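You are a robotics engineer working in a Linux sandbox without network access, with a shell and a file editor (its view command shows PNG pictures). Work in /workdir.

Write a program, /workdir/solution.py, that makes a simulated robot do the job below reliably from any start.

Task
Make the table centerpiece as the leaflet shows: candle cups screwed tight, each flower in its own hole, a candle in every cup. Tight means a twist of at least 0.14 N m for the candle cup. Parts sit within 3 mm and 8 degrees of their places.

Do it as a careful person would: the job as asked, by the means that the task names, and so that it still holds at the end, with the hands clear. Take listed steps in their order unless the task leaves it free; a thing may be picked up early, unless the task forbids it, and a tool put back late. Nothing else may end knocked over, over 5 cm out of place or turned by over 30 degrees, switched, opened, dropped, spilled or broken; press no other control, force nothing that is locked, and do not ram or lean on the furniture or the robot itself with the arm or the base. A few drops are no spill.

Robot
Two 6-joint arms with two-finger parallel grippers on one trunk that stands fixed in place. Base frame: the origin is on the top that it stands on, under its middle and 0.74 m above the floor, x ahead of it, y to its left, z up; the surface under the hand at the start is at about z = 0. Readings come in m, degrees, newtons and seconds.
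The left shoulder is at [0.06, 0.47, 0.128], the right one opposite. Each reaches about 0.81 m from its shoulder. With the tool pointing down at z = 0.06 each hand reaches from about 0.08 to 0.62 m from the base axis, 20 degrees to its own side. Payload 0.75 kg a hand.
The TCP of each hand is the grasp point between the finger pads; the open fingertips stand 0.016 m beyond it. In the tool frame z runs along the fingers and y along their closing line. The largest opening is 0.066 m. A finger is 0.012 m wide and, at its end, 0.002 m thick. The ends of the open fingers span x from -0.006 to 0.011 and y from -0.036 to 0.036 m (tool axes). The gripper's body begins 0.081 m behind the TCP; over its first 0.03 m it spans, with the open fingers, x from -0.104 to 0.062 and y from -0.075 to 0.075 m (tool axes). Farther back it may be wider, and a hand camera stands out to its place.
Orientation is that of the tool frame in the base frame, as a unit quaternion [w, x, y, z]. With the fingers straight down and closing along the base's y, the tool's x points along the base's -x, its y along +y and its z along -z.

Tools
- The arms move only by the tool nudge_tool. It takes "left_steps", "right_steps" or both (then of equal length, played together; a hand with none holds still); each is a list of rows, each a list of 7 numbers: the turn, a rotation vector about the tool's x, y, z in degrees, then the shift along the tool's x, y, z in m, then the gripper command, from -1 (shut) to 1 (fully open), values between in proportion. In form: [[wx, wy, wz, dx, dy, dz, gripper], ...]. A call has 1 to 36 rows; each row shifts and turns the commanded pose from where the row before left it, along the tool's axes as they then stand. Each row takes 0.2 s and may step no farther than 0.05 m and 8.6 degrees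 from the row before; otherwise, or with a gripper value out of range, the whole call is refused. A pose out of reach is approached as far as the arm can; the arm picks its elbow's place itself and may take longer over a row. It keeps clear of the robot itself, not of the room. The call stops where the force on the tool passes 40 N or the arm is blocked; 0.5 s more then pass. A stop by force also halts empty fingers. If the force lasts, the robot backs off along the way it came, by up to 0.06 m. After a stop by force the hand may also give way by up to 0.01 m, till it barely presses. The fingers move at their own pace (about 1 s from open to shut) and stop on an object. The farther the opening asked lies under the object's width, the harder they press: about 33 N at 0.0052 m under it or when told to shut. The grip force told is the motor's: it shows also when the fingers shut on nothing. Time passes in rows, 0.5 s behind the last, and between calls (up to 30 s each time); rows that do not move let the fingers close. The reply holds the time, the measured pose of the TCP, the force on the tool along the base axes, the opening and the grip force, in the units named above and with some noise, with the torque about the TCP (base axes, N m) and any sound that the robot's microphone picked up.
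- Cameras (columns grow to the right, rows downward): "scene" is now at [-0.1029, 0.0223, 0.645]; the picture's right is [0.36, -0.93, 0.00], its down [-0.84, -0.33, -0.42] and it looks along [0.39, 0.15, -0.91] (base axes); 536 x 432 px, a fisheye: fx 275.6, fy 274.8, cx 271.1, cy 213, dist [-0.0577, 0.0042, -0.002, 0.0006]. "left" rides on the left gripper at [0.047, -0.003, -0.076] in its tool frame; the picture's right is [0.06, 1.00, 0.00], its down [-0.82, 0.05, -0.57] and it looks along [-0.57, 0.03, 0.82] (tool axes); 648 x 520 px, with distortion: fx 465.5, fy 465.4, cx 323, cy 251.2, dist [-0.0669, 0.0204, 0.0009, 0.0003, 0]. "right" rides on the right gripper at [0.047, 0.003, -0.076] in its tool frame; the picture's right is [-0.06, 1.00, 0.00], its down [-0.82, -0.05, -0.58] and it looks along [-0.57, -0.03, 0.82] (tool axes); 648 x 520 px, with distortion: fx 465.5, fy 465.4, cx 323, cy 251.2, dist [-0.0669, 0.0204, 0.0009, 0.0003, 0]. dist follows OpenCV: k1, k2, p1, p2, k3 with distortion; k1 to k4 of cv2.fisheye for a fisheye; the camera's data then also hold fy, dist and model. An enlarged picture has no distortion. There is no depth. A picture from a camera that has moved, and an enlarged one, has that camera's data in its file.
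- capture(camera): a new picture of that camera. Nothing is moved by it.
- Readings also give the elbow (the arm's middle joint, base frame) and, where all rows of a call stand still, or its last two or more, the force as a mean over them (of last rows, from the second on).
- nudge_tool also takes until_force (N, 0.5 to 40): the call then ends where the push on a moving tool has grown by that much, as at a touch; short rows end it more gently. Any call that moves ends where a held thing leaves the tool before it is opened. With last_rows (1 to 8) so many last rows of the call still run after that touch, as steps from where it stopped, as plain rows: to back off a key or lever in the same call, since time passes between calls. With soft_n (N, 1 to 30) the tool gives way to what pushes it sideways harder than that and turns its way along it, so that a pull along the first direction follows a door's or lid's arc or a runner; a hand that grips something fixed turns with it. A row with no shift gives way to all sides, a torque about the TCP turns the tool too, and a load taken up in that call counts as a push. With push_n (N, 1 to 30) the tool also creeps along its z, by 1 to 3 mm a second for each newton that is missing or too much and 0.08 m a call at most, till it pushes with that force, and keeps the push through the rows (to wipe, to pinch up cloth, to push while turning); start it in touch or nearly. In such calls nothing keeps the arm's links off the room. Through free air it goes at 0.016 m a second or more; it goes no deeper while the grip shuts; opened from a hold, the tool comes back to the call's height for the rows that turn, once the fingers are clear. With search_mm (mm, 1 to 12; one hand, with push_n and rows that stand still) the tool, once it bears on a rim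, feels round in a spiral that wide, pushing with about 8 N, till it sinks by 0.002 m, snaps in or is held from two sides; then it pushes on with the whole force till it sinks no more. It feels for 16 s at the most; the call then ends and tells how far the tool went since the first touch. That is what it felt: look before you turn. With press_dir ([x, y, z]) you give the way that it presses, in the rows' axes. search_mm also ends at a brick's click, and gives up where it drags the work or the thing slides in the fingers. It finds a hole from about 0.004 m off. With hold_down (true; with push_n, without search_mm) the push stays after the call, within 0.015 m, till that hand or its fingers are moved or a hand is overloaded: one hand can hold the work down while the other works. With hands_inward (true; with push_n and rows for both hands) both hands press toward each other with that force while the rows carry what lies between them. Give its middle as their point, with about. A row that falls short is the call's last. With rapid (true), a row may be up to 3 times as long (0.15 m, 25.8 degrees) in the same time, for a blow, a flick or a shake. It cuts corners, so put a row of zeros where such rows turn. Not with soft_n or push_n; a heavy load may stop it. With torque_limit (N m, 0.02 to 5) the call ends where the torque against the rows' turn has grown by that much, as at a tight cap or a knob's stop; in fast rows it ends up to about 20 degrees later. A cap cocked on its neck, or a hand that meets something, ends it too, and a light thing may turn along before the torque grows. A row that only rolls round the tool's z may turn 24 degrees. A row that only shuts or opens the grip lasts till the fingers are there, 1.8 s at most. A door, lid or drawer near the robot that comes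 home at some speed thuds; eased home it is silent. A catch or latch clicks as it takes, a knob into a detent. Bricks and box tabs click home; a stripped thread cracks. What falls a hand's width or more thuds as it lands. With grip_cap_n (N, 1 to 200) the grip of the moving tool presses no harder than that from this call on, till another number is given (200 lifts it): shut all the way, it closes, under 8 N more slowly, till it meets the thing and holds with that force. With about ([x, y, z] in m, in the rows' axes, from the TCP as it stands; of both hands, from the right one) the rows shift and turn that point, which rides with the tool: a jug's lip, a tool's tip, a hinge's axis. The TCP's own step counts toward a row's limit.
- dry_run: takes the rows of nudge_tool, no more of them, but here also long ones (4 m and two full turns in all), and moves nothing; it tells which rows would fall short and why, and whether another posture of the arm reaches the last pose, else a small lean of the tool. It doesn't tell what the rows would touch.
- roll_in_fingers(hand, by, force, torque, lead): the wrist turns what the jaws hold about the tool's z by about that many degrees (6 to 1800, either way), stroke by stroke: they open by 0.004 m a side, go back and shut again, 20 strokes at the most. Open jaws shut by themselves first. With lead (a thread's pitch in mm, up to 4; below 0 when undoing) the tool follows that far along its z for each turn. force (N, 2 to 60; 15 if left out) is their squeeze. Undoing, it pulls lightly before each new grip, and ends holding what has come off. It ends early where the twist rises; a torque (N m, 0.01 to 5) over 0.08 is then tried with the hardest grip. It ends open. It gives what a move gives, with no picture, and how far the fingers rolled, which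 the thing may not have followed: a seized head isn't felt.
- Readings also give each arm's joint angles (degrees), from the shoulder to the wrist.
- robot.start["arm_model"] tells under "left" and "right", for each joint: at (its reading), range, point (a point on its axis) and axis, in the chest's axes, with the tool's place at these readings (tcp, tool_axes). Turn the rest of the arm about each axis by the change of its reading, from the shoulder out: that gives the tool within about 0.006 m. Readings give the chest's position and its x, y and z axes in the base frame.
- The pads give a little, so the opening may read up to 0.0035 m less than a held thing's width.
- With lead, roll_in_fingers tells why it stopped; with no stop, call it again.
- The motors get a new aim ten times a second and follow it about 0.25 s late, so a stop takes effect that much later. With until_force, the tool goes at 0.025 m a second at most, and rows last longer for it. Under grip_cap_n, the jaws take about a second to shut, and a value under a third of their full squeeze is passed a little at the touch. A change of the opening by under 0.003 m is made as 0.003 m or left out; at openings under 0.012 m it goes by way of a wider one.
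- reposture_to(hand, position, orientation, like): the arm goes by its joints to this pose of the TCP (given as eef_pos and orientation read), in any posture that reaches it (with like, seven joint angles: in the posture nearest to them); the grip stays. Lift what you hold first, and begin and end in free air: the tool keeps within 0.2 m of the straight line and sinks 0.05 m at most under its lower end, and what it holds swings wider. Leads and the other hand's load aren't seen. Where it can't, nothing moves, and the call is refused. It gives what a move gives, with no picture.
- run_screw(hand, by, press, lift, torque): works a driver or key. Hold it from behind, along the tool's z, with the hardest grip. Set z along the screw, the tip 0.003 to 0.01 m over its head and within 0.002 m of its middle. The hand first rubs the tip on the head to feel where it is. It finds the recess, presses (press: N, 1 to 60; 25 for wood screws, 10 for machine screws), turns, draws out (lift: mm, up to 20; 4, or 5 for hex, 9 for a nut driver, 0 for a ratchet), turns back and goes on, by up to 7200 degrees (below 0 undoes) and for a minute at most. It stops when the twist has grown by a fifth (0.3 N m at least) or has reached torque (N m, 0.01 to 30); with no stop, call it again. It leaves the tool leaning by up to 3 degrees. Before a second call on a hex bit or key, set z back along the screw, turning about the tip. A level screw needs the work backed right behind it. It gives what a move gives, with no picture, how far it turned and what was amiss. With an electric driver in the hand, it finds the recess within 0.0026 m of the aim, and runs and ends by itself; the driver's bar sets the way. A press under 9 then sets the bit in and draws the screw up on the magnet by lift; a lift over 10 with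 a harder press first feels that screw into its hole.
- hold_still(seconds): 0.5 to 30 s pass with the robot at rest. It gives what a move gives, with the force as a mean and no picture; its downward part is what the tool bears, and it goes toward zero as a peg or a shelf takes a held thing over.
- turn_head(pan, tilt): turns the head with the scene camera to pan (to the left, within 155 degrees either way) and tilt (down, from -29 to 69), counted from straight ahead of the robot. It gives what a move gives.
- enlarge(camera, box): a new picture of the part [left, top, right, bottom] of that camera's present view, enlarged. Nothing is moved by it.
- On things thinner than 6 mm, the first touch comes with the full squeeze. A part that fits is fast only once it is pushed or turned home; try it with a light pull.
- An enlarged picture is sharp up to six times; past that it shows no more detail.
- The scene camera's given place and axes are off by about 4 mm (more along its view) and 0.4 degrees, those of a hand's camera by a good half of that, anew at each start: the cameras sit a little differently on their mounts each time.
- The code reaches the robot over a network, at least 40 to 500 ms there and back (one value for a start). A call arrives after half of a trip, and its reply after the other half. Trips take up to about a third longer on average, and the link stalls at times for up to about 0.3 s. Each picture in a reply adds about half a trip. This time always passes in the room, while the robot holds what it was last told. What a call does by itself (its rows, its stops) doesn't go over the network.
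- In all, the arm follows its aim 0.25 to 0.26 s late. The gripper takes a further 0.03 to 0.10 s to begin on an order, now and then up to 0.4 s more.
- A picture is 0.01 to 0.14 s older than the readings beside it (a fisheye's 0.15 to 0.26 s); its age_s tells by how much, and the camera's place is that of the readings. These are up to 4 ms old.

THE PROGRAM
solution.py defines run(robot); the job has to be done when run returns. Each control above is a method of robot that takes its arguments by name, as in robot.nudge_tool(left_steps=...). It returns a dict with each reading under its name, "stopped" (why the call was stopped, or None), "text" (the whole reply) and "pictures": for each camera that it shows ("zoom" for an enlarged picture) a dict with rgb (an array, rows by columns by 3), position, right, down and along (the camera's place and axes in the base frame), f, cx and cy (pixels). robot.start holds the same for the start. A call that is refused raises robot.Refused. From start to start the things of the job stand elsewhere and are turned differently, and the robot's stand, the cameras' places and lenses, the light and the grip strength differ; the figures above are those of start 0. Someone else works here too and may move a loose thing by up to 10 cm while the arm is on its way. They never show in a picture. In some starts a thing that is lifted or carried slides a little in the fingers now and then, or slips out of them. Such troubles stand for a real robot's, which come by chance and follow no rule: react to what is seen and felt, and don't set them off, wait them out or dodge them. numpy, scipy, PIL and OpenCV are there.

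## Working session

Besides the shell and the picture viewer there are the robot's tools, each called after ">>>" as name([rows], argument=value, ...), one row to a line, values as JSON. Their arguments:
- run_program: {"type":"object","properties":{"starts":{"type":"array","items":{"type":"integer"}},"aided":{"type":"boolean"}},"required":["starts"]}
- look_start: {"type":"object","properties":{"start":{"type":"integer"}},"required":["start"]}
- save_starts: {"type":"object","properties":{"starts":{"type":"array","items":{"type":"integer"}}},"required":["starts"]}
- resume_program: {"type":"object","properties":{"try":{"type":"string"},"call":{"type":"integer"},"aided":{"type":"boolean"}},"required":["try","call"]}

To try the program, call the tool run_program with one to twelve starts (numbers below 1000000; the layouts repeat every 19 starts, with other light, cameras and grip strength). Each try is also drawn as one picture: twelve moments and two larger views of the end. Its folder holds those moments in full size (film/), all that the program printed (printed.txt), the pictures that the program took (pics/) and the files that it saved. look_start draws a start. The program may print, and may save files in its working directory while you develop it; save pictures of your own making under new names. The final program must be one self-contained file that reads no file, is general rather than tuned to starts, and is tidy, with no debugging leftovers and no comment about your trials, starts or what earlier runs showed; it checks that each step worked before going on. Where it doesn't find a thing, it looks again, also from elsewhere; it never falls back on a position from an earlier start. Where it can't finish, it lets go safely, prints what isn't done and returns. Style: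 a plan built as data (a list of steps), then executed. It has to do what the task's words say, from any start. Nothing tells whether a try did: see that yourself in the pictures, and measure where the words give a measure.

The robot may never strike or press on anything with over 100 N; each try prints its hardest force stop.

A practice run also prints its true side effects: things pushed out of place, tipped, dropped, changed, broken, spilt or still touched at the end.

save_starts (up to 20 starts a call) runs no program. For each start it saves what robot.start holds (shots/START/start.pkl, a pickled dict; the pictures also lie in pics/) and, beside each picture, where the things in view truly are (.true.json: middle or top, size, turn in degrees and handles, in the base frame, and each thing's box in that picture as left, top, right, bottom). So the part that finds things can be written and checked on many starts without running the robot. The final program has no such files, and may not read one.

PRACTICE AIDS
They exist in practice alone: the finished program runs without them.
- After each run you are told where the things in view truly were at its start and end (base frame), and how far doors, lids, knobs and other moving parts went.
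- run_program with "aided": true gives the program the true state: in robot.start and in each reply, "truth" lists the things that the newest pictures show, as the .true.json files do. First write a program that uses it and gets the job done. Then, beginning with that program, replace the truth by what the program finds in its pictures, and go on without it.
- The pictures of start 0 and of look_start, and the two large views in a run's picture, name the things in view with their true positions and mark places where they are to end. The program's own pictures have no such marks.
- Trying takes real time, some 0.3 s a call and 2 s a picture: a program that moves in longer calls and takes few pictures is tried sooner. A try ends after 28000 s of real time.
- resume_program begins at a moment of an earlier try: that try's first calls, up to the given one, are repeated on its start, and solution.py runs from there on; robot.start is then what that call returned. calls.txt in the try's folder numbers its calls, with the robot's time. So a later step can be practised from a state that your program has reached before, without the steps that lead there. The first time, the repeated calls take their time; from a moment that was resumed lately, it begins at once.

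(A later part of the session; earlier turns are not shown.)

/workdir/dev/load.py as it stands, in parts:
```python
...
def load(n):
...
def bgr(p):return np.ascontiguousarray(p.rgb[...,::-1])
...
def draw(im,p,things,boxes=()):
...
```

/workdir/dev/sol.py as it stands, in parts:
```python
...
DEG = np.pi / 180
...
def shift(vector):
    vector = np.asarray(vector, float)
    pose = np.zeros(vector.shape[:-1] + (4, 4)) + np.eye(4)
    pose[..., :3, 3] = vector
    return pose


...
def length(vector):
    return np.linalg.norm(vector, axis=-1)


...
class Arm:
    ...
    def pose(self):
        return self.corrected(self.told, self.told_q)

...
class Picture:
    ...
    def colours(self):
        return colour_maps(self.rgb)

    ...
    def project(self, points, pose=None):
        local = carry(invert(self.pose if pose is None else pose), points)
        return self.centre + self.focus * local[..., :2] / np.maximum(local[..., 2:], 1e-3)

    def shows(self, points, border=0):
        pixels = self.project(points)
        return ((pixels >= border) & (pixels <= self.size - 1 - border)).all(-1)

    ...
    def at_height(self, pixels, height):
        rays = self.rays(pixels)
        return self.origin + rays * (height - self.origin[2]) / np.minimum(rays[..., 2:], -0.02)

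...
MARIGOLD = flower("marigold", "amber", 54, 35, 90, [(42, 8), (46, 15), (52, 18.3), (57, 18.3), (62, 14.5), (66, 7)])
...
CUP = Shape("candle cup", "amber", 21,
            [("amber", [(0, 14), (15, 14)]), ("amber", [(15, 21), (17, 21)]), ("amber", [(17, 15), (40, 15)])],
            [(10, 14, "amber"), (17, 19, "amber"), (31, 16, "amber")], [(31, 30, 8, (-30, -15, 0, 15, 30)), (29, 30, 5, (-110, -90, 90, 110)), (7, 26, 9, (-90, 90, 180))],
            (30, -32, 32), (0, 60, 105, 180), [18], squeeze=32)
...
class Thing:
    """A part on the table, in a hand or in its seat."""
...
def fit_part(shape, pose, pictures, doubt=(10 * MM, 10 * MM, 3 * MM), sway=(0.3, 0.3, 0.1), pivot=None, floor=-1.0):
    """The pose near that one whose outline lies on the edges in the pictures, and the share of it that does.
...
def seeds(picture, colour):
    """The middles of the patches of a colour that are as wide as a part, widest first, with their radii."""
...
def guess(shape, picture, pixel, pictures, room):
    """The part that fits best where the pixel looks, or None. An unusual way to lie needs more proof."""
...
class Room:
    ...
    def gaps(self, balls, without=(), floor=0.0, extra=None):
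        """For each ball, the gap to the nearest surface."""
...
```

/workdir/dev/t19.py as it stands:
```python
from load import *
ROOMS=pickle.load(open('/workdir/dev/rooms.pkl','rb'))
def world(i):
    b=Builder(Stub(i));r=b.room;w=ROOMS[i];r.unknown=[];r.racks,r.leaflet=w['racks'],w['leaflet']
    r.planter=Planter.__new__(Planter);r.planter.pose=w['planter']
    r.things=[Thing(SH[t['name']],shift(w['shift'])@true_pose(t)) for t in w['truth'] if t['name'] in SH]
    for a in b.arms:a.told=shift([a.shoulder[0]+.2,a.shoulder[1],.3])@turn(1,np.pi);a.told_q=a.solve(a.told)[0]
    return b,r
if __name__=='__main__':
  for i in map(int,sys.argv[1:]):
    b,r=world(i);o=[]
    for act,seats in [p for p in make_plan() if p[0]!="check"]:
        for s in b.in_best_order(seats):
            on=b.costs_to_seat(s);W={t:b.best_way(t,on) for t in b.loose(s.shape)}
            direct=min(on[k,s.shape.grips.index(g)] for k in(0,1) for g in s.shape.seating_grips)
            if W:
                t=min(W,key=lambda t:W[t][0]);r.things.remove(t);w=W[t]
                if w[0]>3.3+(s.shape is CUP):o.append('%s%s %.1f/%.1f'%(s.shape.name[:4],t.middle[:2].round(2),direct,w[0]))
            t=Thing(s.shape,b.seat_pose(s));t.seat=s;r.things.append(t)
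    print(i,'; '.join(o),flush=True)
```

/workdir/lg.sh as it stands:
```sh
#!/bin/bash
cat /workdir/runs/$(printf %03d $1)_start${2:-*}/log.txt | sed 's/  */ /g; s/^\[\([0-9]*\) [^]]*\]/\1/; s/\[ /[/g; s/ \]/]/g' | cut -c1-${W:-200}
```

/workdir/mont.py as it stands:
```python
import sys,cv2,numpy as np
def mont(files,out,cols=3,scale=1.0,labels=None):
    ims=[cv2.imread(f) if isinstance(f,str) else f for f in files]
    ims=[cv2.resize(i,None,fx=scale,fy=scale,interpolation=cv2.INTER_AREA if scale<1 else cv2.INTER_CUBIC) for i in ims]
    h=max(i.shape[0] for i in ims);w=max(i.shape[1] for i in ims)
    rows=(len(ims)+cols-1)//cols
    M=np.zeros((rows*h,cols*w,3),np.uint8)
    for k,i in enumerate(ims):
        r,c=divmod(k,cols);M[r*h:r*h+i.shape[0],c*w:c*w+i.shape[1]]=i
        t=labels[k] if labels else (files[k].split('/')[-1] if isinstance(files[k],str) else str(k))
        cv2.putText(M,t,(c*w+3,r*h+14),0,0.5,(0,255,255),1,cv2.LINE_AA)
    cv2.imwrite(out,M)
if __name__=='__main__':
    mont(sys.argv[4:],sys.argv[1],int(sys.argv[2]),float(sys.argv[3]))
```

```bash
cd /workdir; cat src/45_things.py src/50_seeing.py
```

```text
# ---------------------------------------------------------------- the parts

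LEVELS = MM * np.array([0, 8, 20, 32, 45, 64, 85])  # table, hole in a rack, another part, rack, moss, in and on a cup


def hold_pose(station, angle, beyond):
    """A part in the tool's axes: gripped at that station, its lower end turned from the tool's z toward x."""
    return shift(UP * beyond) @ turn(1, angle + np.pi) @ shift(-UP * station)


@dataclass(eq=False)
class Grip:
    hold: np.ndarray
    width: float
    station: float
    angle: float


class Shape:
    """A part that is round about its axis. Its z runs from the end that goes into the seat to the top.

    pieces: convex profiles (z, radius) with their colour; balls: (z, radius, colour) that fill it;
    grips: (z, width, depth beyond the TCP, angles for hold_pose); leans: how it may lie, the usual way first. All in mm and degrees.
    """

    def __init__(self, name, colour, middle, pieces, balls, grips, seating, leans, stations, squeeze=12):
        self.name, self.colour, self.middle = name, colour, UP * middle * MM
        self.squeeze, self.seating = squeeze, seating
        spokes = turn(2, np.arange(0, 360, 10) * DEG)[:, :3, 0]
        self.pieces = [(shade, MM * np.concatenate([radius * spokes + z * UP for z, radius in profile]))
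                       for shade, profile in pieces]
        self.points = np.concatenate([points for _, points in self.pieces])
        self.balls = MM * np.array([(0, 0, z, radius) for z, radius, _ in balls])
        self.ball_colours = np.array([shade for _, _, shade in balls])
        self.grips = [Grip(hold_pose(z * MM, angle * DEG, beyond * MM), width * MM, z * MM, angle)
                      for z, width, beyond, angles in grips for angle in angles]
        self.seating_grips = [grip for grip in self.grips if self.can_seat(grip.hold, 0)]
        lean, heading, station, level = mesh(leans, np.arange(0, 360, 8), stations, LEVELS)
        keep = (heading == 0) | (lean % 180 > 0)
        self.rests = (turn(2, heading * DEG) @ turn(1, lean * DEG) @ shift(-UP * MM * station[:, None]))[keep]
        self.rest_levels, self.rest_is_odd = level[keep], lean[keep] != leans[0]
        self.rest_heights = self.rest_levels - carry(self.rests, self.points[::3])[..., 2].min(1)

    def can_seat(self, hold, slack):
        """Whether it is held high enough, and at an angle at which the hand camera sees its lower end."""
        lowest, least, most = self.seating
        return invert(hold)[2, 3] > lowest * MM and least - slack <= np.arctan2(-hold[0, 2], -hold[2, 2]) / DEG <= most + slack


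def flower(name, colour, middle, width, lean, head):
    stem = [("green", [(0, 1.2), (4.5, 3), (24, 3)]), ("green", [(24, 6.5), (39, 6.5)])]
    balls = [(z, radius, "green") for z, radius in ((4, 3), (11, 3), (18, 3), (28, 6.5), (35, 6.5))]
    return Shape(name, colour, middle, stem + [(colour, head)], balls + [(middle, width / 2, colour)],
                 [(25, 13, 8, (-140, -115, -90, 90, 115, 140, 180)),
                  (middle + 3 * (lean < 90), width + 1, 3, (-110, -90, -70, -45, -20, 0, 20, 28, 45, 70, 90, 110))],
                 (45, 15, 30), (lean, 0, 15, 30, 45, 58, lean + 11, lean - 9, 115, 130, 150, 180), [middle])


ROSE = flower("rose", "pink", 55, 38, 71, [(39.5, 7), (43, 13), (50, 17.5), (62, 20), (66, 15)])
HYDRANGEA = flower("hydrangea", "purple", 58, 39, 90, [(41, 8), (46, 15.5), (53, 19.5), (62, 19.5), (69, 15.5), (74, 7)])
MARIGOLD = flower("marigold", "amber", 54, 35, 90, [(42, 8), (46, 15), (52, 18.3), (57, 18.3), (62, 14.5), (66, 7)])
FLOWERS = (ROSE, HYDRANGEA, MARIGOLD)
CUP = Shape("candle cup", "amber", 21,
            [("amber", [(0, 14), (15, 14)]), ("amber", [(15, 21), (17, 21)]), ("amber", [(17, 15), (40, 15)])],
            [(10, 14, "amber"), (17, 19, "amber"), (31, 16, "amber")], [(31, 30, 8, (-30, -15, 0, 15, 30)), (29, 30, 5, (-110, -90, 90, 110)), (7, 26, 9, (-90, 90, 180))],
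            (30, -32, 32), (0, 60, 105, 180), [18], squeeze=32)
CANDLE = Shape("candle", "wax", 60, [("wax", [(0, 11), (118.5, 8.3)])],
               [(z, 11 - z / 43, "wax") for z in range(11, 120, 12)],
               [(100, 17.5, 2, (-90, -65, -45, -30, -15, 0, 10, 90)), (55, 19.5, 6, (-110, -90, -65, 65, 90, 110))],
               (85, -67, 12), (0, 90), range(15, 115, 8))
SHAPES = (CUP, *FLOWERS, CANDLE)


class Thing:
    """A part on the table, in a hand or in its seat."""

    def __init__(self, shape, pose, quality=1.0):
        self.shape, self.pose, self.quality = shape, pose, quality
        self.holder = self.seat = None

    @property
    def middle(self):
        return carry(self.pose, self.shape.middle)

    def balls(self):
        return place_balls(self.pose, self.shape.balls)


# ---------------------------------------------------------------- finding parts in pictures

PATTERN_STEP = 0.15 * MM


def outline(shape, pose, picture, floor=-1.0):
    """For each piece of the part: spots on its outline, their pixels and their outward normals."""
    scale, hulls = picture.scale(carry(pose, shape.middle)), []
    for _, points in shape.pieces:
        points = carry(pose, points)
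        pixels = picture.project(points)
        order = cv2.convexHull(pixels.astype(np.float32), returnPoints=False).ravel()
        sides = pixels[np.roll(order, -1)] - pixels[order]
        hulls.append((points[np.append(order, order[0])], pixels[order], unit(sides[:, ::-1] * [1, -1]),
                      np.append(0, np.cumsum(length(sides)))))
    for piece, (points, _, normals, arc) in enumerate(hulls):
        marks = np.arange(0, arc[-1], max(1.5 * MM * scale, arc[-1] / 300))
        spots = np.stack([np.interp(marks, arc, column) for column in points.T], 1)
        pixels, normals = picture.project(spots), normals[np.searchsorted(arc, marks, "right") - 1]
        free = picture.shows(spots, 3) & (spots[:, 2] > floor)
        for _, ring, outward, _ in hulls[:piece] + hulls[piece + 1:]:
            free &= ((pixels[:, None] - ring) * outward).sum(-1).max(1) > MM * scale
        if free.any():
            yield piece, spots[free], pixels[free], normals[free]


def find_edges(picture, colour, pixels, normals, reach, band):
    """How far out from each pixel the colour ends (pixels), whether it clearly does, and whether it is missing."""
    steps = np.arange(-reach - band, reach + band) + 0.5
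    lines = np.clip(pixels[:, None] + steps[:, None] * normals[:, None], 0, picture.size - 1)
    values = picture.sample(picture.colours[colour], lines)
    sums = np.cumsum(np.pad(np.where(values == 0, -1, values), ((0, 0), (1, 0))), 1) / band
    inner, outer = sums[:, band:-band] - sums[:, :-2 * band], sums[:, 2 * band:] - sums[:, band:-band]
    offsets, strength = np.arange(-reach, reach + 1), np.minimum(inner, -outer)
    rows, best = np.arange(len(pixels)), np.argmax(strength - 0.3 * np.abs(offsets) / reach, 1)
    return offsets[best] + 0.5 * band * (inner + outer)[rows, best], strength[rows, best] > 0.4, values[:, :reach].mean(1) < -0.6


def fit_part(shape, pose, pictures, doubt=(10 * MM, 10 * MM, 3 * MM), sway=(0.3, 0.3, 0.1), pivot=None, floor=-1.0):
    """The pose near that one whose outline lies on the edges in the pictures, and the share of it that does.

    doubt and sway tell how far the pivot and the direction of the axis may differ along each axis;
    what lies below the floor is hidden.
    """
    pivot, first, swell = shape.middle if pivot is None else pivot, pose, np.zeros(3)
    for reach in MM * np.array([8, 6, 4, 3, 2, 2]):
        centre, rows, misses, weights, judged = carry(pose, pivot), [np.zeros((0, 9))], [[]], [[]], 1e-6
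        for picture in pictures:
            scale = picture.scale(centre)
            for piece, spots, pixels, normals in outline(shape, pose, picture, floor):
                colour = shape.pieces[piece][0]
                miss, clear, missing = find_edges(picture, colour, pixels, normals, int(reach * scale) + 1,
                                                  int(1.2 * MM * scale) + 2)
                missing &= picture.sample(picture.colours["green"], pixels[None])[0] < 0
                slant = (normals * (picture.centre - pixels)).sum(1, keepdims=True) / picture.focus
                across = np.concatenate([normals, slant], 1) @ picture.pose[:3, :3].T
                rows.append(np.concatenate([np.cross(spots - centre, across), across, np.eye(3)[[piece] * len(spots)]], 1)[clear])
                misses.append(miss[clear] / scale)
                weights.append(np.full(clear.sum(), 1 / ((0.3 if colour == "green" else 0.6) * MM + 0.4 / scale)))
                judged += np.where(clear, 1, np.where(missing, 1.5, 0.5)).sum()
        rows, misses, weights = (np.concatenate(parts) for parts in (rows, misses, weights))
        prior = np.eye(9)
        prior[:3, :3] = np.cross(np.eye(3), pose[:3, 2]).T
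        spread = np.concatenate([sway, doubt, [0.6 * MM] * 3])
        wanted = np.concatenate([first[:3, 2] - pose[:3, 2], carry(first, pivot) - centre, np.zeros(3)])
        step = np.append(np.zeros(6), swell)
        for loose in (reach, reach / 2, reach / 3):
            trust = weights / np.sqrt(1 + ((rows @ step - misses) / loose) ** 2) ** 2 / 2
            step = np.linalg.lstsq(np.concatenate([rows * trust[:, None], prior / spread[:, None], [[*pose[:3, 2] / DEG, *[0] * 6]]]),
                                   np.concatenate([misses * trust, wanted / spread, [0]]), rcond=None)[0]
        pose, swell = shift(centre) @ from_vector(step[:6]) @ shift(-centre) @ pose, step[6:]
    return pose, np.exp(-((rows[:, :6] @ step[:6] + rows[:, 6:] @ np.clip(swell, -MM, MM) - misses) / (1.8 * MM)) ** 2).sum() / judged


def likeness(shape, poses, picture, floors):
    """For each pose, how well the part's balls cover their colours and no more of them."""
    centres = carry(poses, shape.balls[:, :3])
    pixels = picture.project(centres)
    scale = picture.focus / np.maximum((centres - picture.origin) @ picture.pose[:3, 2], 0.02)
    radii, spokes = shape.balls[:, 3] * scale, turn(2, np.arange(6) * 60 * DEG)[:, :2, 0]
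    score = 0
    for ball, colour in enumerate(shape.ball_colours):
        rings = np.stack([0.65 * radii[:, ball], radii[:, ball] + 3.5 * MM * scale[:, ball]], 1)
        spots = pixels[:, ball, None] + (rings[:, :, None, None] * spokes).reshape(len(poses), 12, 2)
        values = picture.sample(picture.colours[colour], spots)
        covered = length(spots[:, :, None] - pixels[:, None]) < radii[:, None] * 1.1
        inner = values[:, :6] * ~covered[:, :6, (shape.ball_colours != colour) & (colour == "green")].any(-1)
        if colour != "green":
            inner = np.maximum(inner, np.minimum(picture.sample(picture.colours["green"], spots[:, :6]), 0))
        outer = np.maximum(values[:, 6:], 0) * ~covered[:, 6:].any(-1)
        score = score + (inner - 0.7 * outer).mean(1) * np.sqrt(shape.balls[ball, 3]) * (centres[:, ball, 2] > floors)
    return score / np.sqrt(shape.balls[:, 3]).sum()


def seeds(picture, colour):
    """The middles of the patches of a colour that are as wide as a part, widest first, with their radii."""
    mask = morph(picture.colours[colour] > 0, cv2.MORPH_CLOSE, 1)
    if colour != "wax":
        span = min(11 * MM * picture.scale(picture.at_height(picture.size / 2, 0.03)), 45)
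        mask |= morph(morph(mask, cv2.MORPH_OPEN, 2), cv2.MORPH_CLOSE, span) & morph(picture.colours["green"] > 0, cv2.MORPH_DILATE, 3)
    depth = cv2.GaussianBlur(cv2.distanceTransform(mask.astype(np.uint8), cv2.DIST_L2, 5), (0, 0), 1.5)
    pixels = np.argwhere((depth > 3) & (depth >= cv2.dilate(depth, np.ones((13, 13)))))[:, ::-1]
    spots = picture.at_height(pixels, 0.03)
    radii = depth[pixels[:, 1], pixels[:, 0]] * ((spots - picture.origin) @ picture.pose[:3, 2]) / picture.focus
    least, most = (6 * MM, 19 * MM) if colour == "wax" else (7 * MM, 32 * MM)
    return [(radius, pixel) for radius, pixel in zip(radii, pixels) if least < radius < most]


def explains(thing, picture, pixel, colour):
    """Whether the thing accounts for that colour at the pixel."""
    balls = thing.balls()[thing.shape.ball_colours == colour]
    return (length(np.cross(balls[:, :3] - picture.origin, picture.rays(pixel))) < balls[:, 3] + 5 * MM).any()


def guess(shape, picture, pixel, pictures, room):
    """The part that fits best where the pixel looks, or None. An unusual way to lie needs more proof."""
    poses = shift(picture.at_height(pixel, shape.rest_heights[:, None])) @ shape.rests
    middles = carry(poses, shape.middle)
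    ground = room.ground(middles)
    over, upright = shape.rest_levels - ground, poses[:, 2, 2] > 0.95
    sunk = upright & (over > -0.026) & (over < -0.005)
    possible = (np.abs(middles - TABLE_CENTRE)[:, :2] < TABLE_HALF - 0.04).all(1) & (sunk | (over > -0.005)) & (over < 0.046)
    possible &= room.gaps(np.pad(middles, ((0, 0), (0, 1))), room.things) > 4 * MM
    if shape is CANDLE:
        possible &= sunk | shape.rest_is_odd & (over < 0.005) | (ground == MOSS_HEIGHT)
    if not possible.any():
        return None
    odd = np.where(sunk, 0.15 * (over > -0.02), 0.12 * shape.rest_is_odd + np.clip(10 * over, 0, 0.3) + 0.2 * shape.rest_is_odd * (shape is CANDLE))
    poses, odd, floors = poses[possible], odd[possible], np.where(sunk, ground, -1)[possible]
    pictures = [other for other in pictures if other.shows(middles[possible], -20).any()]
    views = len({tuple(other.origin.round(2)) for other in pictures})
    scores = sum(likeness(shape, poses, other, floors) for other in pictures) / len(pictures)
    ranks, fits = np.where(scores > 0.05, scores - odd / views ** 2, -np.inf), []
    index = np.argmax(np.where(odd < 0.01, ranks, ranks - 1))
    while len(fits) < 2 * views and np.isfinite(ranks[index]) and not (fits and fits[0].quality > 0.8):
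        standing = odd[index] < 0.01 and poses[index, 2, 2] > 0.99
        pose, quality = fit_part(shape, poses[index], pictures, floor=floors[index],
                                 sway=(0.01, 0.01, 0.1) if standing else (0.3, 0.3, 0.1))
        fits.append(Thing(shape, pose, quality - odd[index] / views))
        ranks[(poses[:, :3, 2] @ poses[index, :3, 2] > 0.94) & (length(poses[:, :3, 3] - poses[index, :3, 3]) < 0.02)] = -np.inf
        index = np.argmax(ranks)
    return max(fits, key=lambda thing: thing.quality, default=None)


def recognise(pictures, room, known=(), shapes=SHAPES):
    """The parts that the pictures show besides the known ones."""
    found = []
    for colour in dict.fromkeys(shape.colour for shape in shapes):
        patches = [(radius, pixel, picture) for picture in pictures for radius, pixel in seeds(picture, colour)]
        for _, pixel, picture in sorted(patches, key=lambda patch: -patch[0]):
            if room.is_wall(picture, pixel, colour) or any(explains(thing, picture, pixel, colour) for thing in (*known, *found)):
                continue
            guesses = [guess(shape, picture, pixel, pictures, room) for shape in shapes if shape.colour == colour]
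            best = max(filter(None, guesses), key=lambda thing: thing.quality, default=None)
            enough = 0.58 if colour == "amber" and room.is_stud(picture, pixel) else 0.3
            if best and best.quality > enough and all(length(best.middle - thing.middle) > 0.02 for thing in (*known, *found)):
                found.append(best)
    return found


def fit_held(shape, hold, pictures):
    """A part in the fingers (it and the pictures in the tool's axes): its pose, the fit's quality, and whether
    that pose is sure. One picture is enough only to confirm that the part has neither slid nor swung."""
    x, z, swing = mesh(*[np.arange(-12, 13, 4) * MM] * 2, np.arange(-90, 91, 6) * DEG)
    poses = shift(np.stack([x, 0 * x, z], 1)) @ turn(1, swing) @ hold
    scores = sum(likeness(shape, poses, picture, -1) for picture in pictures) - 0.15 * np.abs(swing) - 6 * np.hypot(x, z)
    pivot = UP * np.clip(invert(hold)[2, 3], 0, shape.points[:, 2].max())
    near, far = (fit_part(shape, pose, pictures, (2.5 * MM, MM, 2.5 * MM), (0.15, 0.06, 0.15), pivot)
                 for pose in (hold, poses[np.argmax(scores)]))
    best = far if far[1] > near[1] + 0.08 else near
    if len(pictures) > 1:
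        return *best, True
    still = fit_part(shape, hold, pictures, (0.5 * MM, MM, 0.5 * MM), (0.008, 0.03, 0.008), pivot)
    if still[1] > best[1] - 0.1 and length(carry(still[0], pivot) - carry(hold, pivot)) < 2.5 * MM:
        return *still, True
    return *best, False


def petal_pattern(picture, middle):
    """The fine pattern round the middle of a part."""
    plane = shift(middle - picture.origin) @ picture.pose
    return grain_of(picture.flatten(plane, (0.014, 0.014), PATTERN_STEP))


# ---------------------------------------------------------------- finding the racks and the leaflet

TABLE_CENTRE, TABLE_HALF, TABLE_STEP = np.array([0.36, 0, 0]), np.array([0.42, 0.66]), 0.003
RACK_HEIGHT, LEAFLET_LEAN = 0.032, 26 * DEG
FLOWER_RACK, CANDLE_RACK = (0.088, 0.061), (0.083, 0.022)  # half of their length and width


def top_view(pictures, colour, height, room):
    """A colour's map as it lies at that height over the table; 0 where the planter hides it."""
    x, y = np.meshgrid(*[np.arange(-half, half + TABLE_STEP / 2, TABLE_STEP) for half in TABLE_HALF])
    points = TABLE_CENTRE + np.stack([x, y, 0 * x + height], -1)
    view = sum(picture.sample(picture.colours[colour], picture.project(points)) for picture in pictures)
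    view /= np.maximum(sum(picture.shows(points) for picture in pictures), 1)
    for level in (height, MOSS_HEIGHT):
        crossing = points + (pictures[0].origin - points) * (level - height) / (pictures[0].origin[2] - height)
        view[(np.abs(carry(invert(room.planter.pose), crossing)[..., :2]) < PLANTER_HALF + 0.004).all(-1)] = 0
    return view


def take_rectangle(view, half, angles):
    """The rectangle that the top view fills best: its pose and how well. It is wiped from the view."""
    size = int(length(np.array(view.shape)))
    inner = np.round(2 * half / TABLE_STEP).astype(int) // 2 * 2 + 1
    best = (-np.inf,)
    for angle in angles:
        warp = cv2.getRotationMatrix2D((view.shape[1] / 2, view.shape[0] / 2), angle, 1)
        warp[:, 2] += size / 2 - np.array(view.shape[::-1]) / 2
        turned = cv2.warpAffine(view, warp, (size, size))
        inside, wider = (cv2.boxFilter(turned, -1, tuple(sides.tolist()), normalize=False) for sides in (inner, inner + 6))
        _, score, _, spot = cv2.minMaxLoc((inside - 0.5 * (wider - inside)) / inner.prod())
        best = max(best, (score, angle, tuple(cv2.invertAffineTransform(warp) @ [*spot, 1])))
    score, angle, spot = best
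    cv2.fillConvexPoly(view, np.round(cv2.boxPoints((spot, tuple((inner + 2.0).tolist()), angle))).astype(np.int32), 0)
    return shift(TABLE_CENTRE + [*(np.array(spot) * TABLE_STEP - TABLE_HALF), 0]) @ turn(2, angle * DEG), score


def find_racks(pictures, room):
    """Boxes for the two flower racks and the candle rack."""
    wood = np.minimum(*[top_view(pictures, "wood", height, room) for height in (0, RACK_HEIGHT)])
    wood[(top_view(pictures, "wax", RACK_HEIGHT, room) > 0) & (wood < 0)] = -0.1
    racks = []
    for half in np.array([FLOWER_RACK, FLOWER_RACK, CANDLE_RACK]):
        pose, score = take_rectangle(wood, half, np.arange(0.0, 180, 2))
        if score > 0.25:
            racks.append((pose, np.append(half, RACK_HEIGHT)))
    return racks


def fit_rack(rack, pictures):
    """The rack's box as close-up pictures show it."""
    pose, half = rack
    block = SimpleNamespace(middle=UP * half / 2, pieces=[("wood", corners(UP * half / 2, half * [1, 1, 0.5]))])
    better, quality = fit_part(block, pose, pictures, (4 * MM, 4 * MM, 0.1 * MM), (0.001, 0.001, 0.1))
    return (better if quality > 0.4 else pose), half


def find_leaflet(pictures, room):
    """A box for the leaflet, which leans back from its lower edge, or None. Its paper is a little yellower than the table."""
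    yellow = top_view(pictures, "yellowness", 0, room)
    over = yellow - np.median(yellow)
    paper = np.clip((over - 0.06) / 0.03, -1, 1) * (yellow != 0) * (over < 0.35)
    x, y, angle = mesh(np.arange(0.44, 0.68, 0.005), np.arange(-0.3, 0.3, 0.008), np.arange(-20, 21, 2) * DEG)
    poses, eye, scores = shift(np.stack([x, y, 0 * x], 1)) @ turn(2, angle) @ turn(1, LEAFLET_LEAN), pictures[0].origin, 0
    for sign in (1, -1):
        side, bottom = 0.21 - 0.007 * sign, 0.005 * sign
        points = carry(poses, [(0, y, bottom) for y in np.linspace(-0.2, 0.2, 20)]
                       + [(0, y, z) for y in (side, -side) for z in np.linspace(0.01, 0.08, 8)])
        cells = (eye + (points - eye) * eye[2] / (eye[2] - points[..., 2:]) - TABLE_CENTRE)[..., :2] + TABLE_HALF
        columns, rows = np.moveaxis(np.clip(np.round(cells / TABLE_STEP), 0, np.array(paper.shape[::-1]) - 1).astype(int), -1, 0)
        scores = scores + sign * paper[rows, columns].mean(1) / 2
    half = np.array([0.15, 0.22, 0.22])
    return (poses[np.argmax(scores)] @ shift(half * [1, 0, 1]), half) if scores.max() > 0.3 else None
```

```bash
cd /workdir/dev; cat t31.py; python3 t31.py 27_5 244-250 254-256 711-713 724-726
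```

```text
from t19 import *
d=sys.argv[1];L,P=load(d);b,r=world(int(d.split('_')[1])%19);r.things=[];ims=[]
r.planter.pose=ROOMS[int(d.split('_')[1])%19]['planter']
for rg in sys.argv[2:]:
    lo,hi=map(int,rg.split('-'));ks=[k for k in P if lo<=k<=hi];S=[P[k] for k in ks];T=recognise(S,r)
    print(ks,[(t.shape.name[:8],tuple(t.middle.round(3).tolist()),round(np.arccos(t.pose[2,2])/DEG),round(float(t.quality),2)) for t in T if S[0].cam!='scene' or t.shape.colour=='amber'])
    if S[0].cam!='scene':ims+=[cv2.resize(draw(bgr(p).copy(),p,T),(420,340)) for p in S]
mont(ims,'/workdir/v/a.png',4)
[244, 245, 246, 247, 248, 249, 250] [('candle c', (0.346, 0.129, 0.067), 0, 0.96), ('candle c', (0.346, 0.027, 0.067), 0, 0.91), ('marigold', (0.103, -0.312, 0.052), 17, 0.65), ('marigold', (0.33, 0.483, 0.018), 88, 0.77), ('marigold', (0.324, 0.245, 0.06), 7, 0.55), ('marigold', (0.209, -0.103, 0.018), 81, 0.86)]
[254, 256] [('marigold', (0.33, 0.483, 0.018), 90, 0.81)]
[711, 713] [('marigold', (0.209, -0.103, 0.018), 91, 0.84)]
[724, 726] [('marigold', (0.209, -0.103, 0.018), 91, 0.86)]
```

View /workdir/v/a.png

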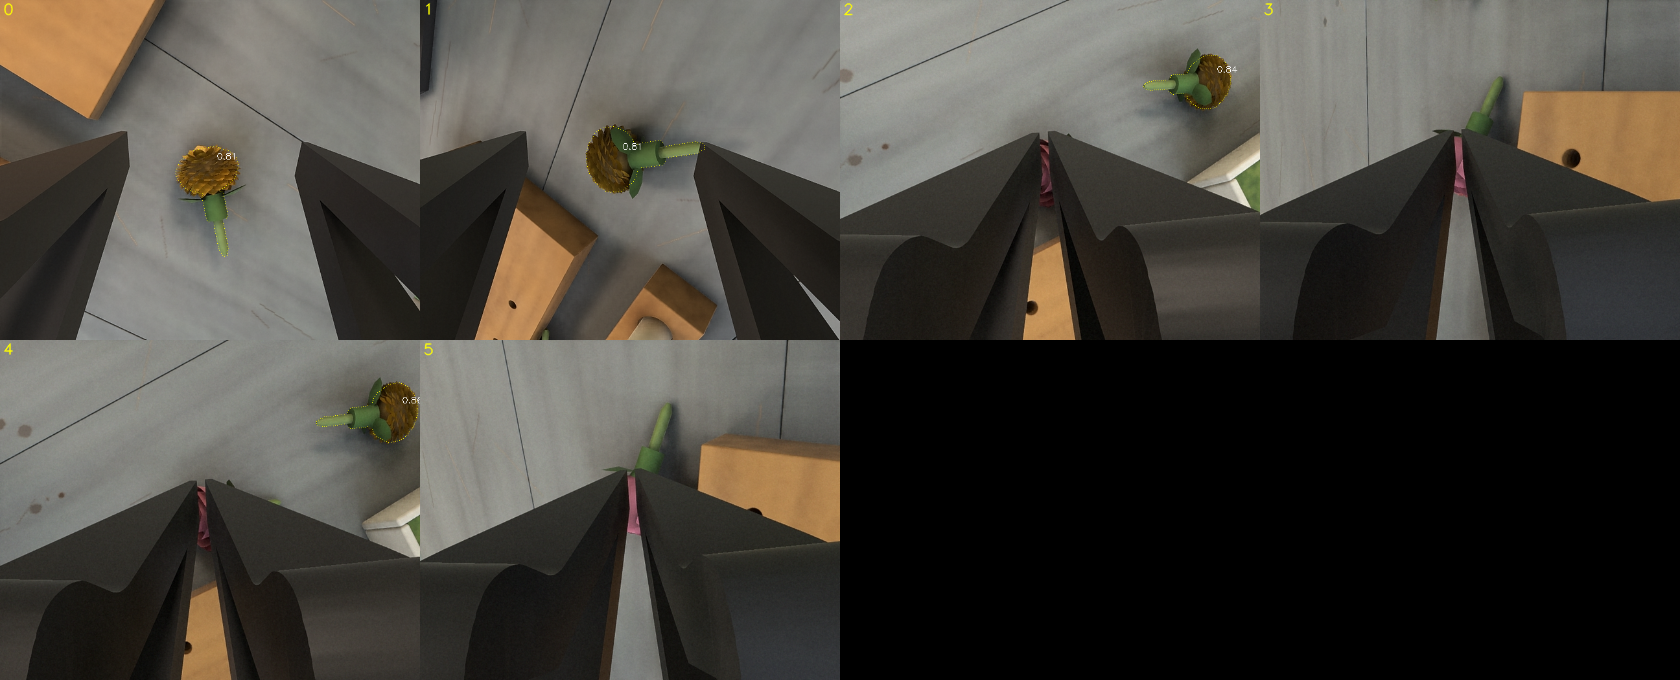

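```bash
cd /workdir; W=150 ./lg.sh 27 5 | grep -v "twist\|shut" | awk -F'[][ ]' '{n=$2+0} (n>200&&n<340)||(n>680)' | head -60
```

```text
(no output)
```

```bash
cd /workdir; cat lg.sh; W=140 ./lg.sh 27 5 | grep -v "twist\|shut\|measure\|hover\|planter moved" | sed -n '14,50p'
```

```text
#!/bin/bash
cat /workdir/runs/$(printf %03d $1)_start${2:-*}/log.txt | sed 's/  */ /g; s/^\[\([0-9]*\) [^]]*\]/\1/; s/\[ /[/g; s/ \]/]/g' | cut -c1-${W:-200}
122 ===== screw on candle cup stud 2
134 pick candle cup [0.401 -0.294 0.021] tilt 0 q 0.99 right 0.031 15 cost 1.74 open 0.046 TRUTH d[278.4 34.6 0.1] tilt 0/0.1
155 above True [0.5 -0.1 13.8]
156 entered [-0.1 -0.2 4.] [7.53 9.82 -0.57]
158 down [0.6 0.1 3.2] [-3.47 -10.56 -1.35] 0.0293
166 sits stud 2 2 q 0.86 [-0.2 0.6 3.1] TRUTH d[-4.1 -105. 3.1] tilt 0/0.8
166 tighten left 0 300
208 STOPPED row 12 (left hand): the torque grew by the amount asked
222 sits stud 2 2 q 0.97 [-0.1 0.3 0.4] TRUTH d[-4.7 -105.5 0.4] tilt 0/0.4
222 ===== screw on candle cup stud 3
241 SETBACK the candle cup is not where it seemed to be
256 SETBACK the candle cup is not where it seemed to be
273 SETBACK the candle cup is not where it seemed to be
301 SETBACK the candle cup is not where it seemed to be
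318 SETBACK the candle cup is not where it seemed to be
354 pick candle cup [0.115 -0.33 0.022] tilt 0 q 0.98 right 0.031 0 cost 0.97 open 0.046 TRUTH d[-8.5 -1.2 1.] tilt 0/0.1
369 above True [-0.3 -0. 14.3]
370 entered [-0.3 0. 4.] [0.12 -0.14 14.06]
374 down [-0.3 -0. 2.9] [3.98 6.41 -1.76] 0.0283
382 sits stud 3 2 q 0.89 [0.1 0.1 2.1] TRUTH d[-6.4 -3.9 -0.9] tilt 0/0.1
382 tighten right 0 300
417 STOPPED row 5 (right hand): the torque grew by the amount asked
424 STOPPED row 10 (right hand): the torque grew by the amount asked
438 sits stud 3 2 q 1.00 [-0.2 -0.3 -0.1] TRUTH d[-6.9 -4. -0.1] tilt 0/0.2
438 ===== put in rose hole 6
450 pick rose [0.441 -0.203 0.019] tilt 71 q 0.91 right 0.025 -90 cost 1.66 open 0.029 TRUTH d[-8.4 -3.9 -0.6] tilt 71/71.0
479 pattern 0.86 [0 2]
480 above True [-0.1 -0. 30.4]
481 entered [-0.2 -0.5 16.2] [1.72 -0.19 2.72]
482 down [0.5 -0.5 -1.9] [0.31 0.25 4.88] 0.0358
490 sits hole 6 2 q 0.91 [-0.3 0.2 -0.] TRUTH d[-5.1 -3.5 -0.] tilt 0/0.6
490 ===== put in rose hole 1
502 pick rose [0.143 0.047 0.019] tilt 71 q 0.91 left 0.058 70 cost 2.22 open 0.055 TRUTH d[-4.9 -1.9 -0.9] tilt 71/70.6
536 REFUSED reposture_to it found no way there; nothing moved
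543 pattern 0.72 [-2 13]
552 pattern 0.79 [0 3]
554 above True [-0.5 -0.4 27.9]
```

```bash
cd /workdir/dev; cat load.py; sed -n 1,30p t19.py; cat > t32.py <<'E'
from t19 import *
L,P=load('27_5');b,r=world(5);r.things=[];r.planter.pose=ROOMS[5]['planter']
S=[P[k] for k in range(245,251)]
ims=[]
for pt in ([.115,-.33,.022],[.324,.245,.06]):
  for p in S:
    if p.shows(np.array(pt),20):
        T=[Thing(CUP,*fit_part(CUP,shift(np.array(pt)-[0,0,.022]),S))]
        print(T[0].quality,T[0].middle)
        u=p.project(np.array(pt)).astype(int)
        im=draw(bgr(p).copy(),p,T)
        c=lambda im:cv2.resize(im[max(u[1]-70,0):u[1]+70,max(u[0]-70,0):u[0]+70],(400,400))
        ims+=[c(bgr(p)),c(im),c(cv2.cvtColor(((p.colours['amber']+1)*127).astype(np.uint8),cv2.COLOR_GRAY2BGR))]
mont(ims,'/workdir/v/a.png',3)
E
python3 t32.py
```

```text
import pickle,glob,sys,os,numpy as np,cv2
sys.path.insert(0,'/workdir/dev');sys.path.insert(0,'/workdir')
from sol import *
from mont import mont
np.set_printoptions(suppress=True,precision=4,linewidth=200)
def rundir(n):
    a,_,b=str(n).partition('_');return glob.glob(f'/workdir/runs/{int(a):03d}_start{b or "*"}')[0]
DATA=['11_2']+['16_%d'%i for i in(1,3,6,7,8,11,13,16,18)]
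class Stub:
    Refused=KeyError
    def __init__(s,i):s.start=pickle.load(open(f'/workdir/shots/{i}/start.pkl','rb'))
def load(n):
    d=rundir(n);L=pickle.load(open(d+'/log.pkl','rb'))
    F=sorted(glob.glob(d+'/pics/*_zoom.png'),key=lambda f:int(os.path.basename(f).split('_')[0]))
    E=[e for e in L if e['tag']=='pic'];P={}
    F=F[len(F)-len(E):] if len(F)>len(E) else F
    for e,f in zip(E,F):
        P[e['n']]=(e,f)
    class Pics(dict):
        def __getitem__(s,k):
            e,f=dict.__getitem__(s,k)
            p=Picture(dict(rgb=cv2.imread(f)[...,::-1],f=e['f'],cx=e['c'][0],cy=e['c'][1]),e['pose']);p.truth=e['truth'];p.cam=e['cam'];p.n=k;p.e=e
            return p
    return L,Pics(P)
def tags(L,t):return [e for e in L if e['tag']==t]
def bgr(p):return np.ascontiguousarray(p.rgb[...,::-1])
def truth_shift(L):
    c=tags(L,'calib')[0];t=[t for t in tags(L,'truth')[0]['things'] if 'planter' in t['name']][0];y=t['yaw']*DEG
    return np.append(c['planter'][:2,3]-np.array(t['centre'][:2])-.002*np.array([-np.sin(y),np.cos(y)]),0)
PAL=dict(wax=(255,255,255),wood=(40,70,130),green=(0,255,0),amber=(0,200,255),pink=(120,100,255),purple=(255,60,160))
def classes(p):
    im=np.full(p.rgb.shape,90,np.uint8);im[p.colours['pink']==0]=0
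    for k,c in PAL.items():im[p.colours[k]>0]=c
    return im

def room_of(d,L):
    b=Surveyor(Stub(int(d.split('_')[1])));r=b.room;r.unknown=[]
    r.planter=Planter.__new__(Planter);r.planter.pose=tags(L,'calib')[0]['planter'].copy()
    y=[t for t in tags(L,'truth')[0]['things'] if 'planter' in t['name']][0]['yaw']*DEG
    if r.planter.pose[:2,0]@[np.cos(y),np.sin(y)]<0:r.planter.pose=r.planter.pose@turn(2,np.pi)
    return b,r
def draw(im,p,things,boxes=()):
    for t in things:
        for k,s,px,n in outline(t.shape,t.pose,p):
            for u in px:im[int(round(u[1])),int(round(u[0]))]=(255,255,0) if t.shape is CUP else (0,0,255) if t.shape is CANDLE else (0,255,255)
        u=p.project(t.middle)
        if p.shows(t.middle):cv2.putText(im,'%.2f'%t.quality,(int(u[0])+15,int(u[1])-15),0,.45,(255,255,255),1)
    for pose,half in boxes:
        c=corners(0,half);c=carry(pose,c);c[:,2]=np.maximum(c[:,2],0);u=p.project(c)
        for i in range(8):
            for j in(1,2,4):
                if i&j and abs(u[[i,i^j]]).max()<3000:cv2.line(im,tuple(u[i].astype(int).tolist()),tuple(u[i^j].astype(int).tolist()),(255,0,0),1)
    return im
def compare(T,t,sh):
    S=SH[t['name']];m=np.array(t['centre'])+sh;mid=lambda x:carry(x.pose,UP*t['size'][2]/2)
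    c=min([x for x in T if x.shape.colour==S.colour],key=lambda x:length(mid(x)-m),default=None)
    if c is None or length(mid(c)-m)>.045:return None,None,None
    return c,(mid(c)-m)*1e3,np.arccos(c.pose[2,2])/DEG-t['tilt']
from load import *
ROOMS=pickle.load(open('/workdir/dev/rooms.pkl','rb'))
def world(i):
    b=Builder(Stub(i));r=b.room;w=ROOMS[i];r.unknown=[];r.racks,r.leaflet=w['racks'],w['leaflet']
    r.planter=Planter.__new__(Planter);r.planter.pose=w['planter']
    r.things=[Thing(SH[t['name']],shift(w['shift'])@true_pose(t)) for t in w['truth'] if t['name'] in SH]
    for a in b.arms:a.told=shift([a.shoulder[0]+.2,a.shoulder[1],.3])@turn(1,np.pi);a.told_q=a.solve(a.told)[0]
    return b,r
if __name__=='__main__':
  for i in map(int,sys.argv[1:]):
    b,r=world(i);o=[]
    for act,seats in [p for p in make_plan() if p[0]!="check"]:
        for s in b.in_best_order(seats):
            on=b.costs_to_seat(s);W={t:b.best_way(t,on) for t in b.loose(s.shape)}
            direct=min(on[k,s.shape.grips.index(g)] for k in(0,1) for g in s.shape.seating_grips)
            if W:
                t=min(W,key=lambda t:W[t][0]);r.things.remove(t);w=W[t]
                if w[0]>3.3+(s.shape is CUP):o.append('%s%s %.1f/%.1f'%(s.shape.name[:4],t.middle[:2].round(2),direct,w[0]))
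            t=Thing(s.shape,b.seat_pose(s));t.seat=s;r.things.append(t)
    print(i,'; '.join(o),flush=True)
0.8433924126977337 [ 0.1151 -0.3307  0.0202]
0.19538755170290956 [0.325  0.2493 0.0592]
0.19538755170290956 [0.325  0.2493 0.0592]
0.19538755170290956 [0.325  0.2493 0.0592]
```

View /workdir/v/a.png

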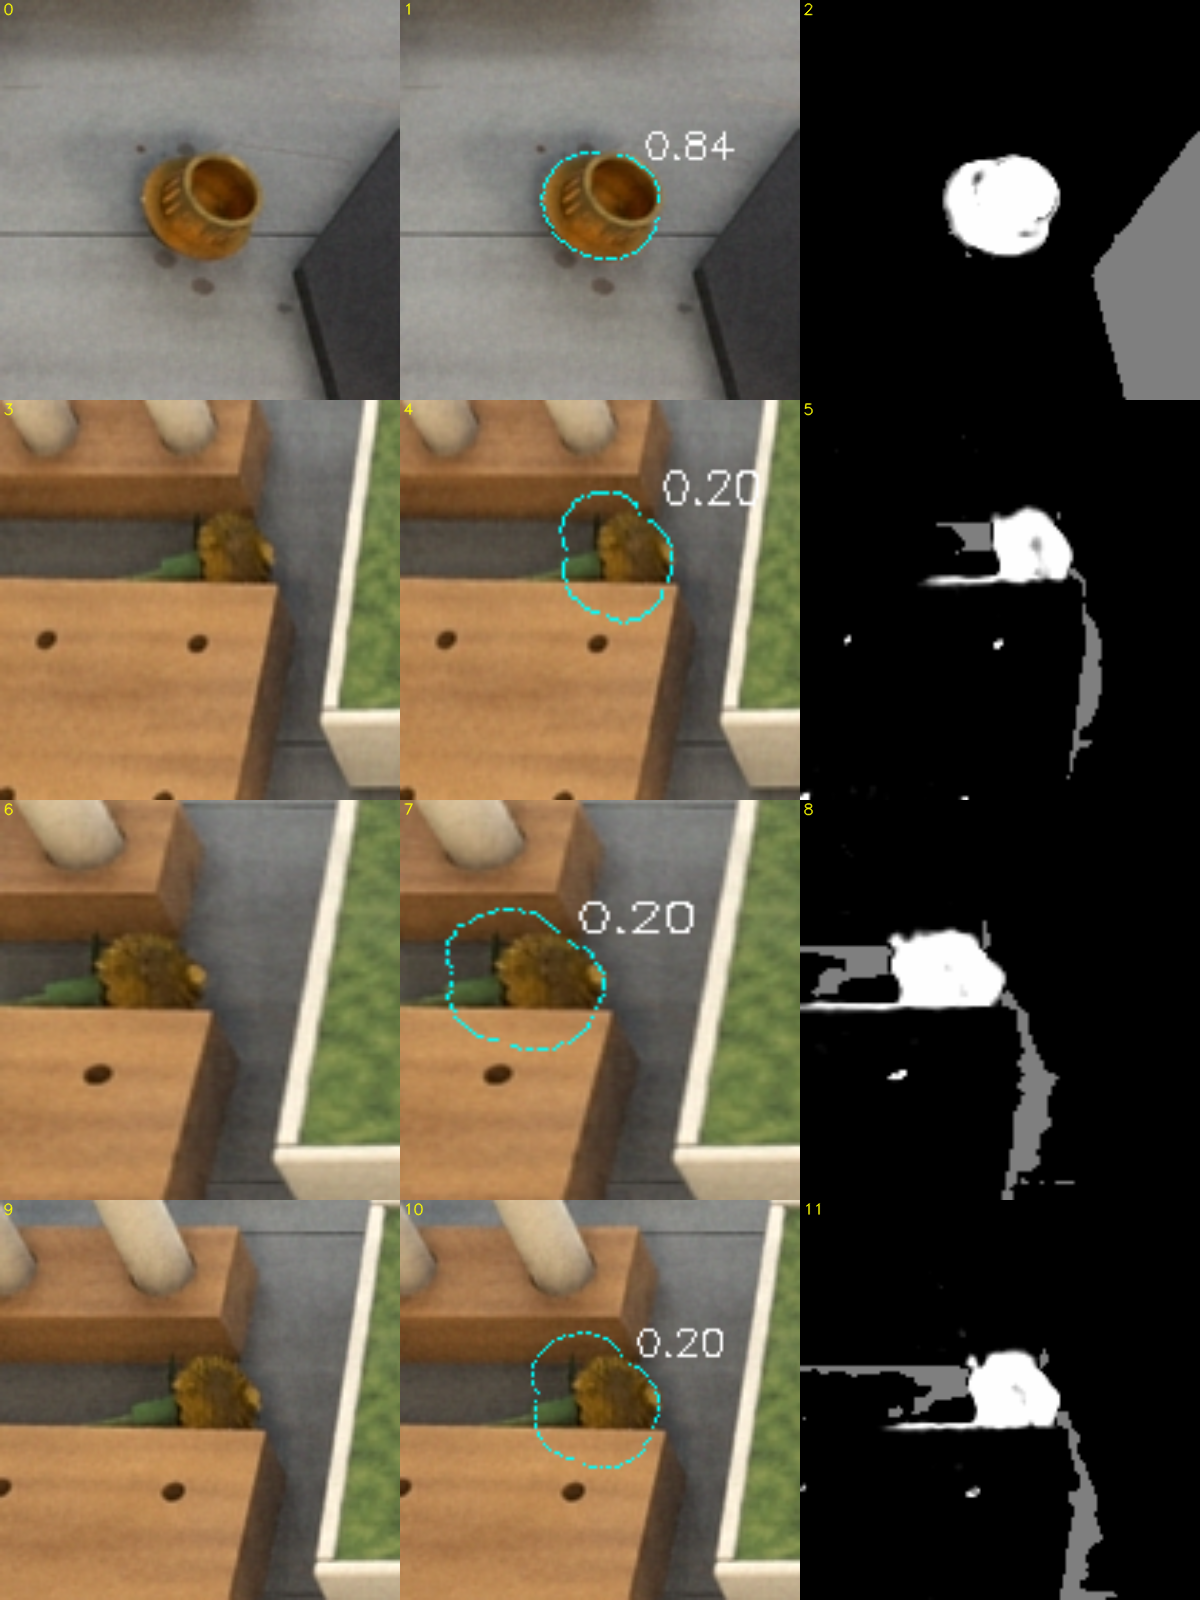

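```bash
cd /workdir/dev; cat > t32.py <<'E'
from t19 import *
L,P=load('27_5');b,r=world(5);r.things=[];r.planter.pose=ROOMS[5]['planter']
S=[P[k] for k in range(245,251)]
pt=np.array([.115,-.33,.022])
print([(x[0][:3,3],x[1]) for x in r.racks], r.gaps(np.append(pt,0)[None]))
for p in S:
    for rad,px in seeds(p,'amber'):
        if length(p.at_height(px,.022)-pt)<.03:
            print(p.n,rad,p.at_height(px,.022))
            for sh in(CUP,MARIGOLD):
                g=guess(sh,p,px,S,r);print(sh.name,g and (g.middle,np.arccos(g.pose[2,2])/DEG,g.quality))
for k in (2,1,0):
  for d in (-.003,0,.003):
    print(fit_part(CUP,shift([.115+d,-.33,0]),S,sway=(.01,.01,.1))[1],end=' ')
  break
E
python3 t32.py
```

```text
[(array([0.2738, 0.3258, 0.    ]), array([0.088, 0.061, 0.032])), (array([ 0.2831, -0.3028,  0.    ]), array([0.088, 0.061, 0.032])), (array([0.4035, 0.3435, 0.    ]), array([0.083, 0.022, 0.032]))] [0.022]
247 0.01720319626150458 [ 0.1128 -0.3297  0.022 ]
candle cup (array([ 0.1134, -0.3289,  0.0203]), np.float64(0.040884986767543714), np.float64(0.6128448949985978))
marigold (array([ 0.103 , -0.3118,  0.0524]), np.float64(17.35410222199342), np.float64(0.6518106185809242))
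0.6063343459593398 0.6117250543844409 0.6161543184305971 
```

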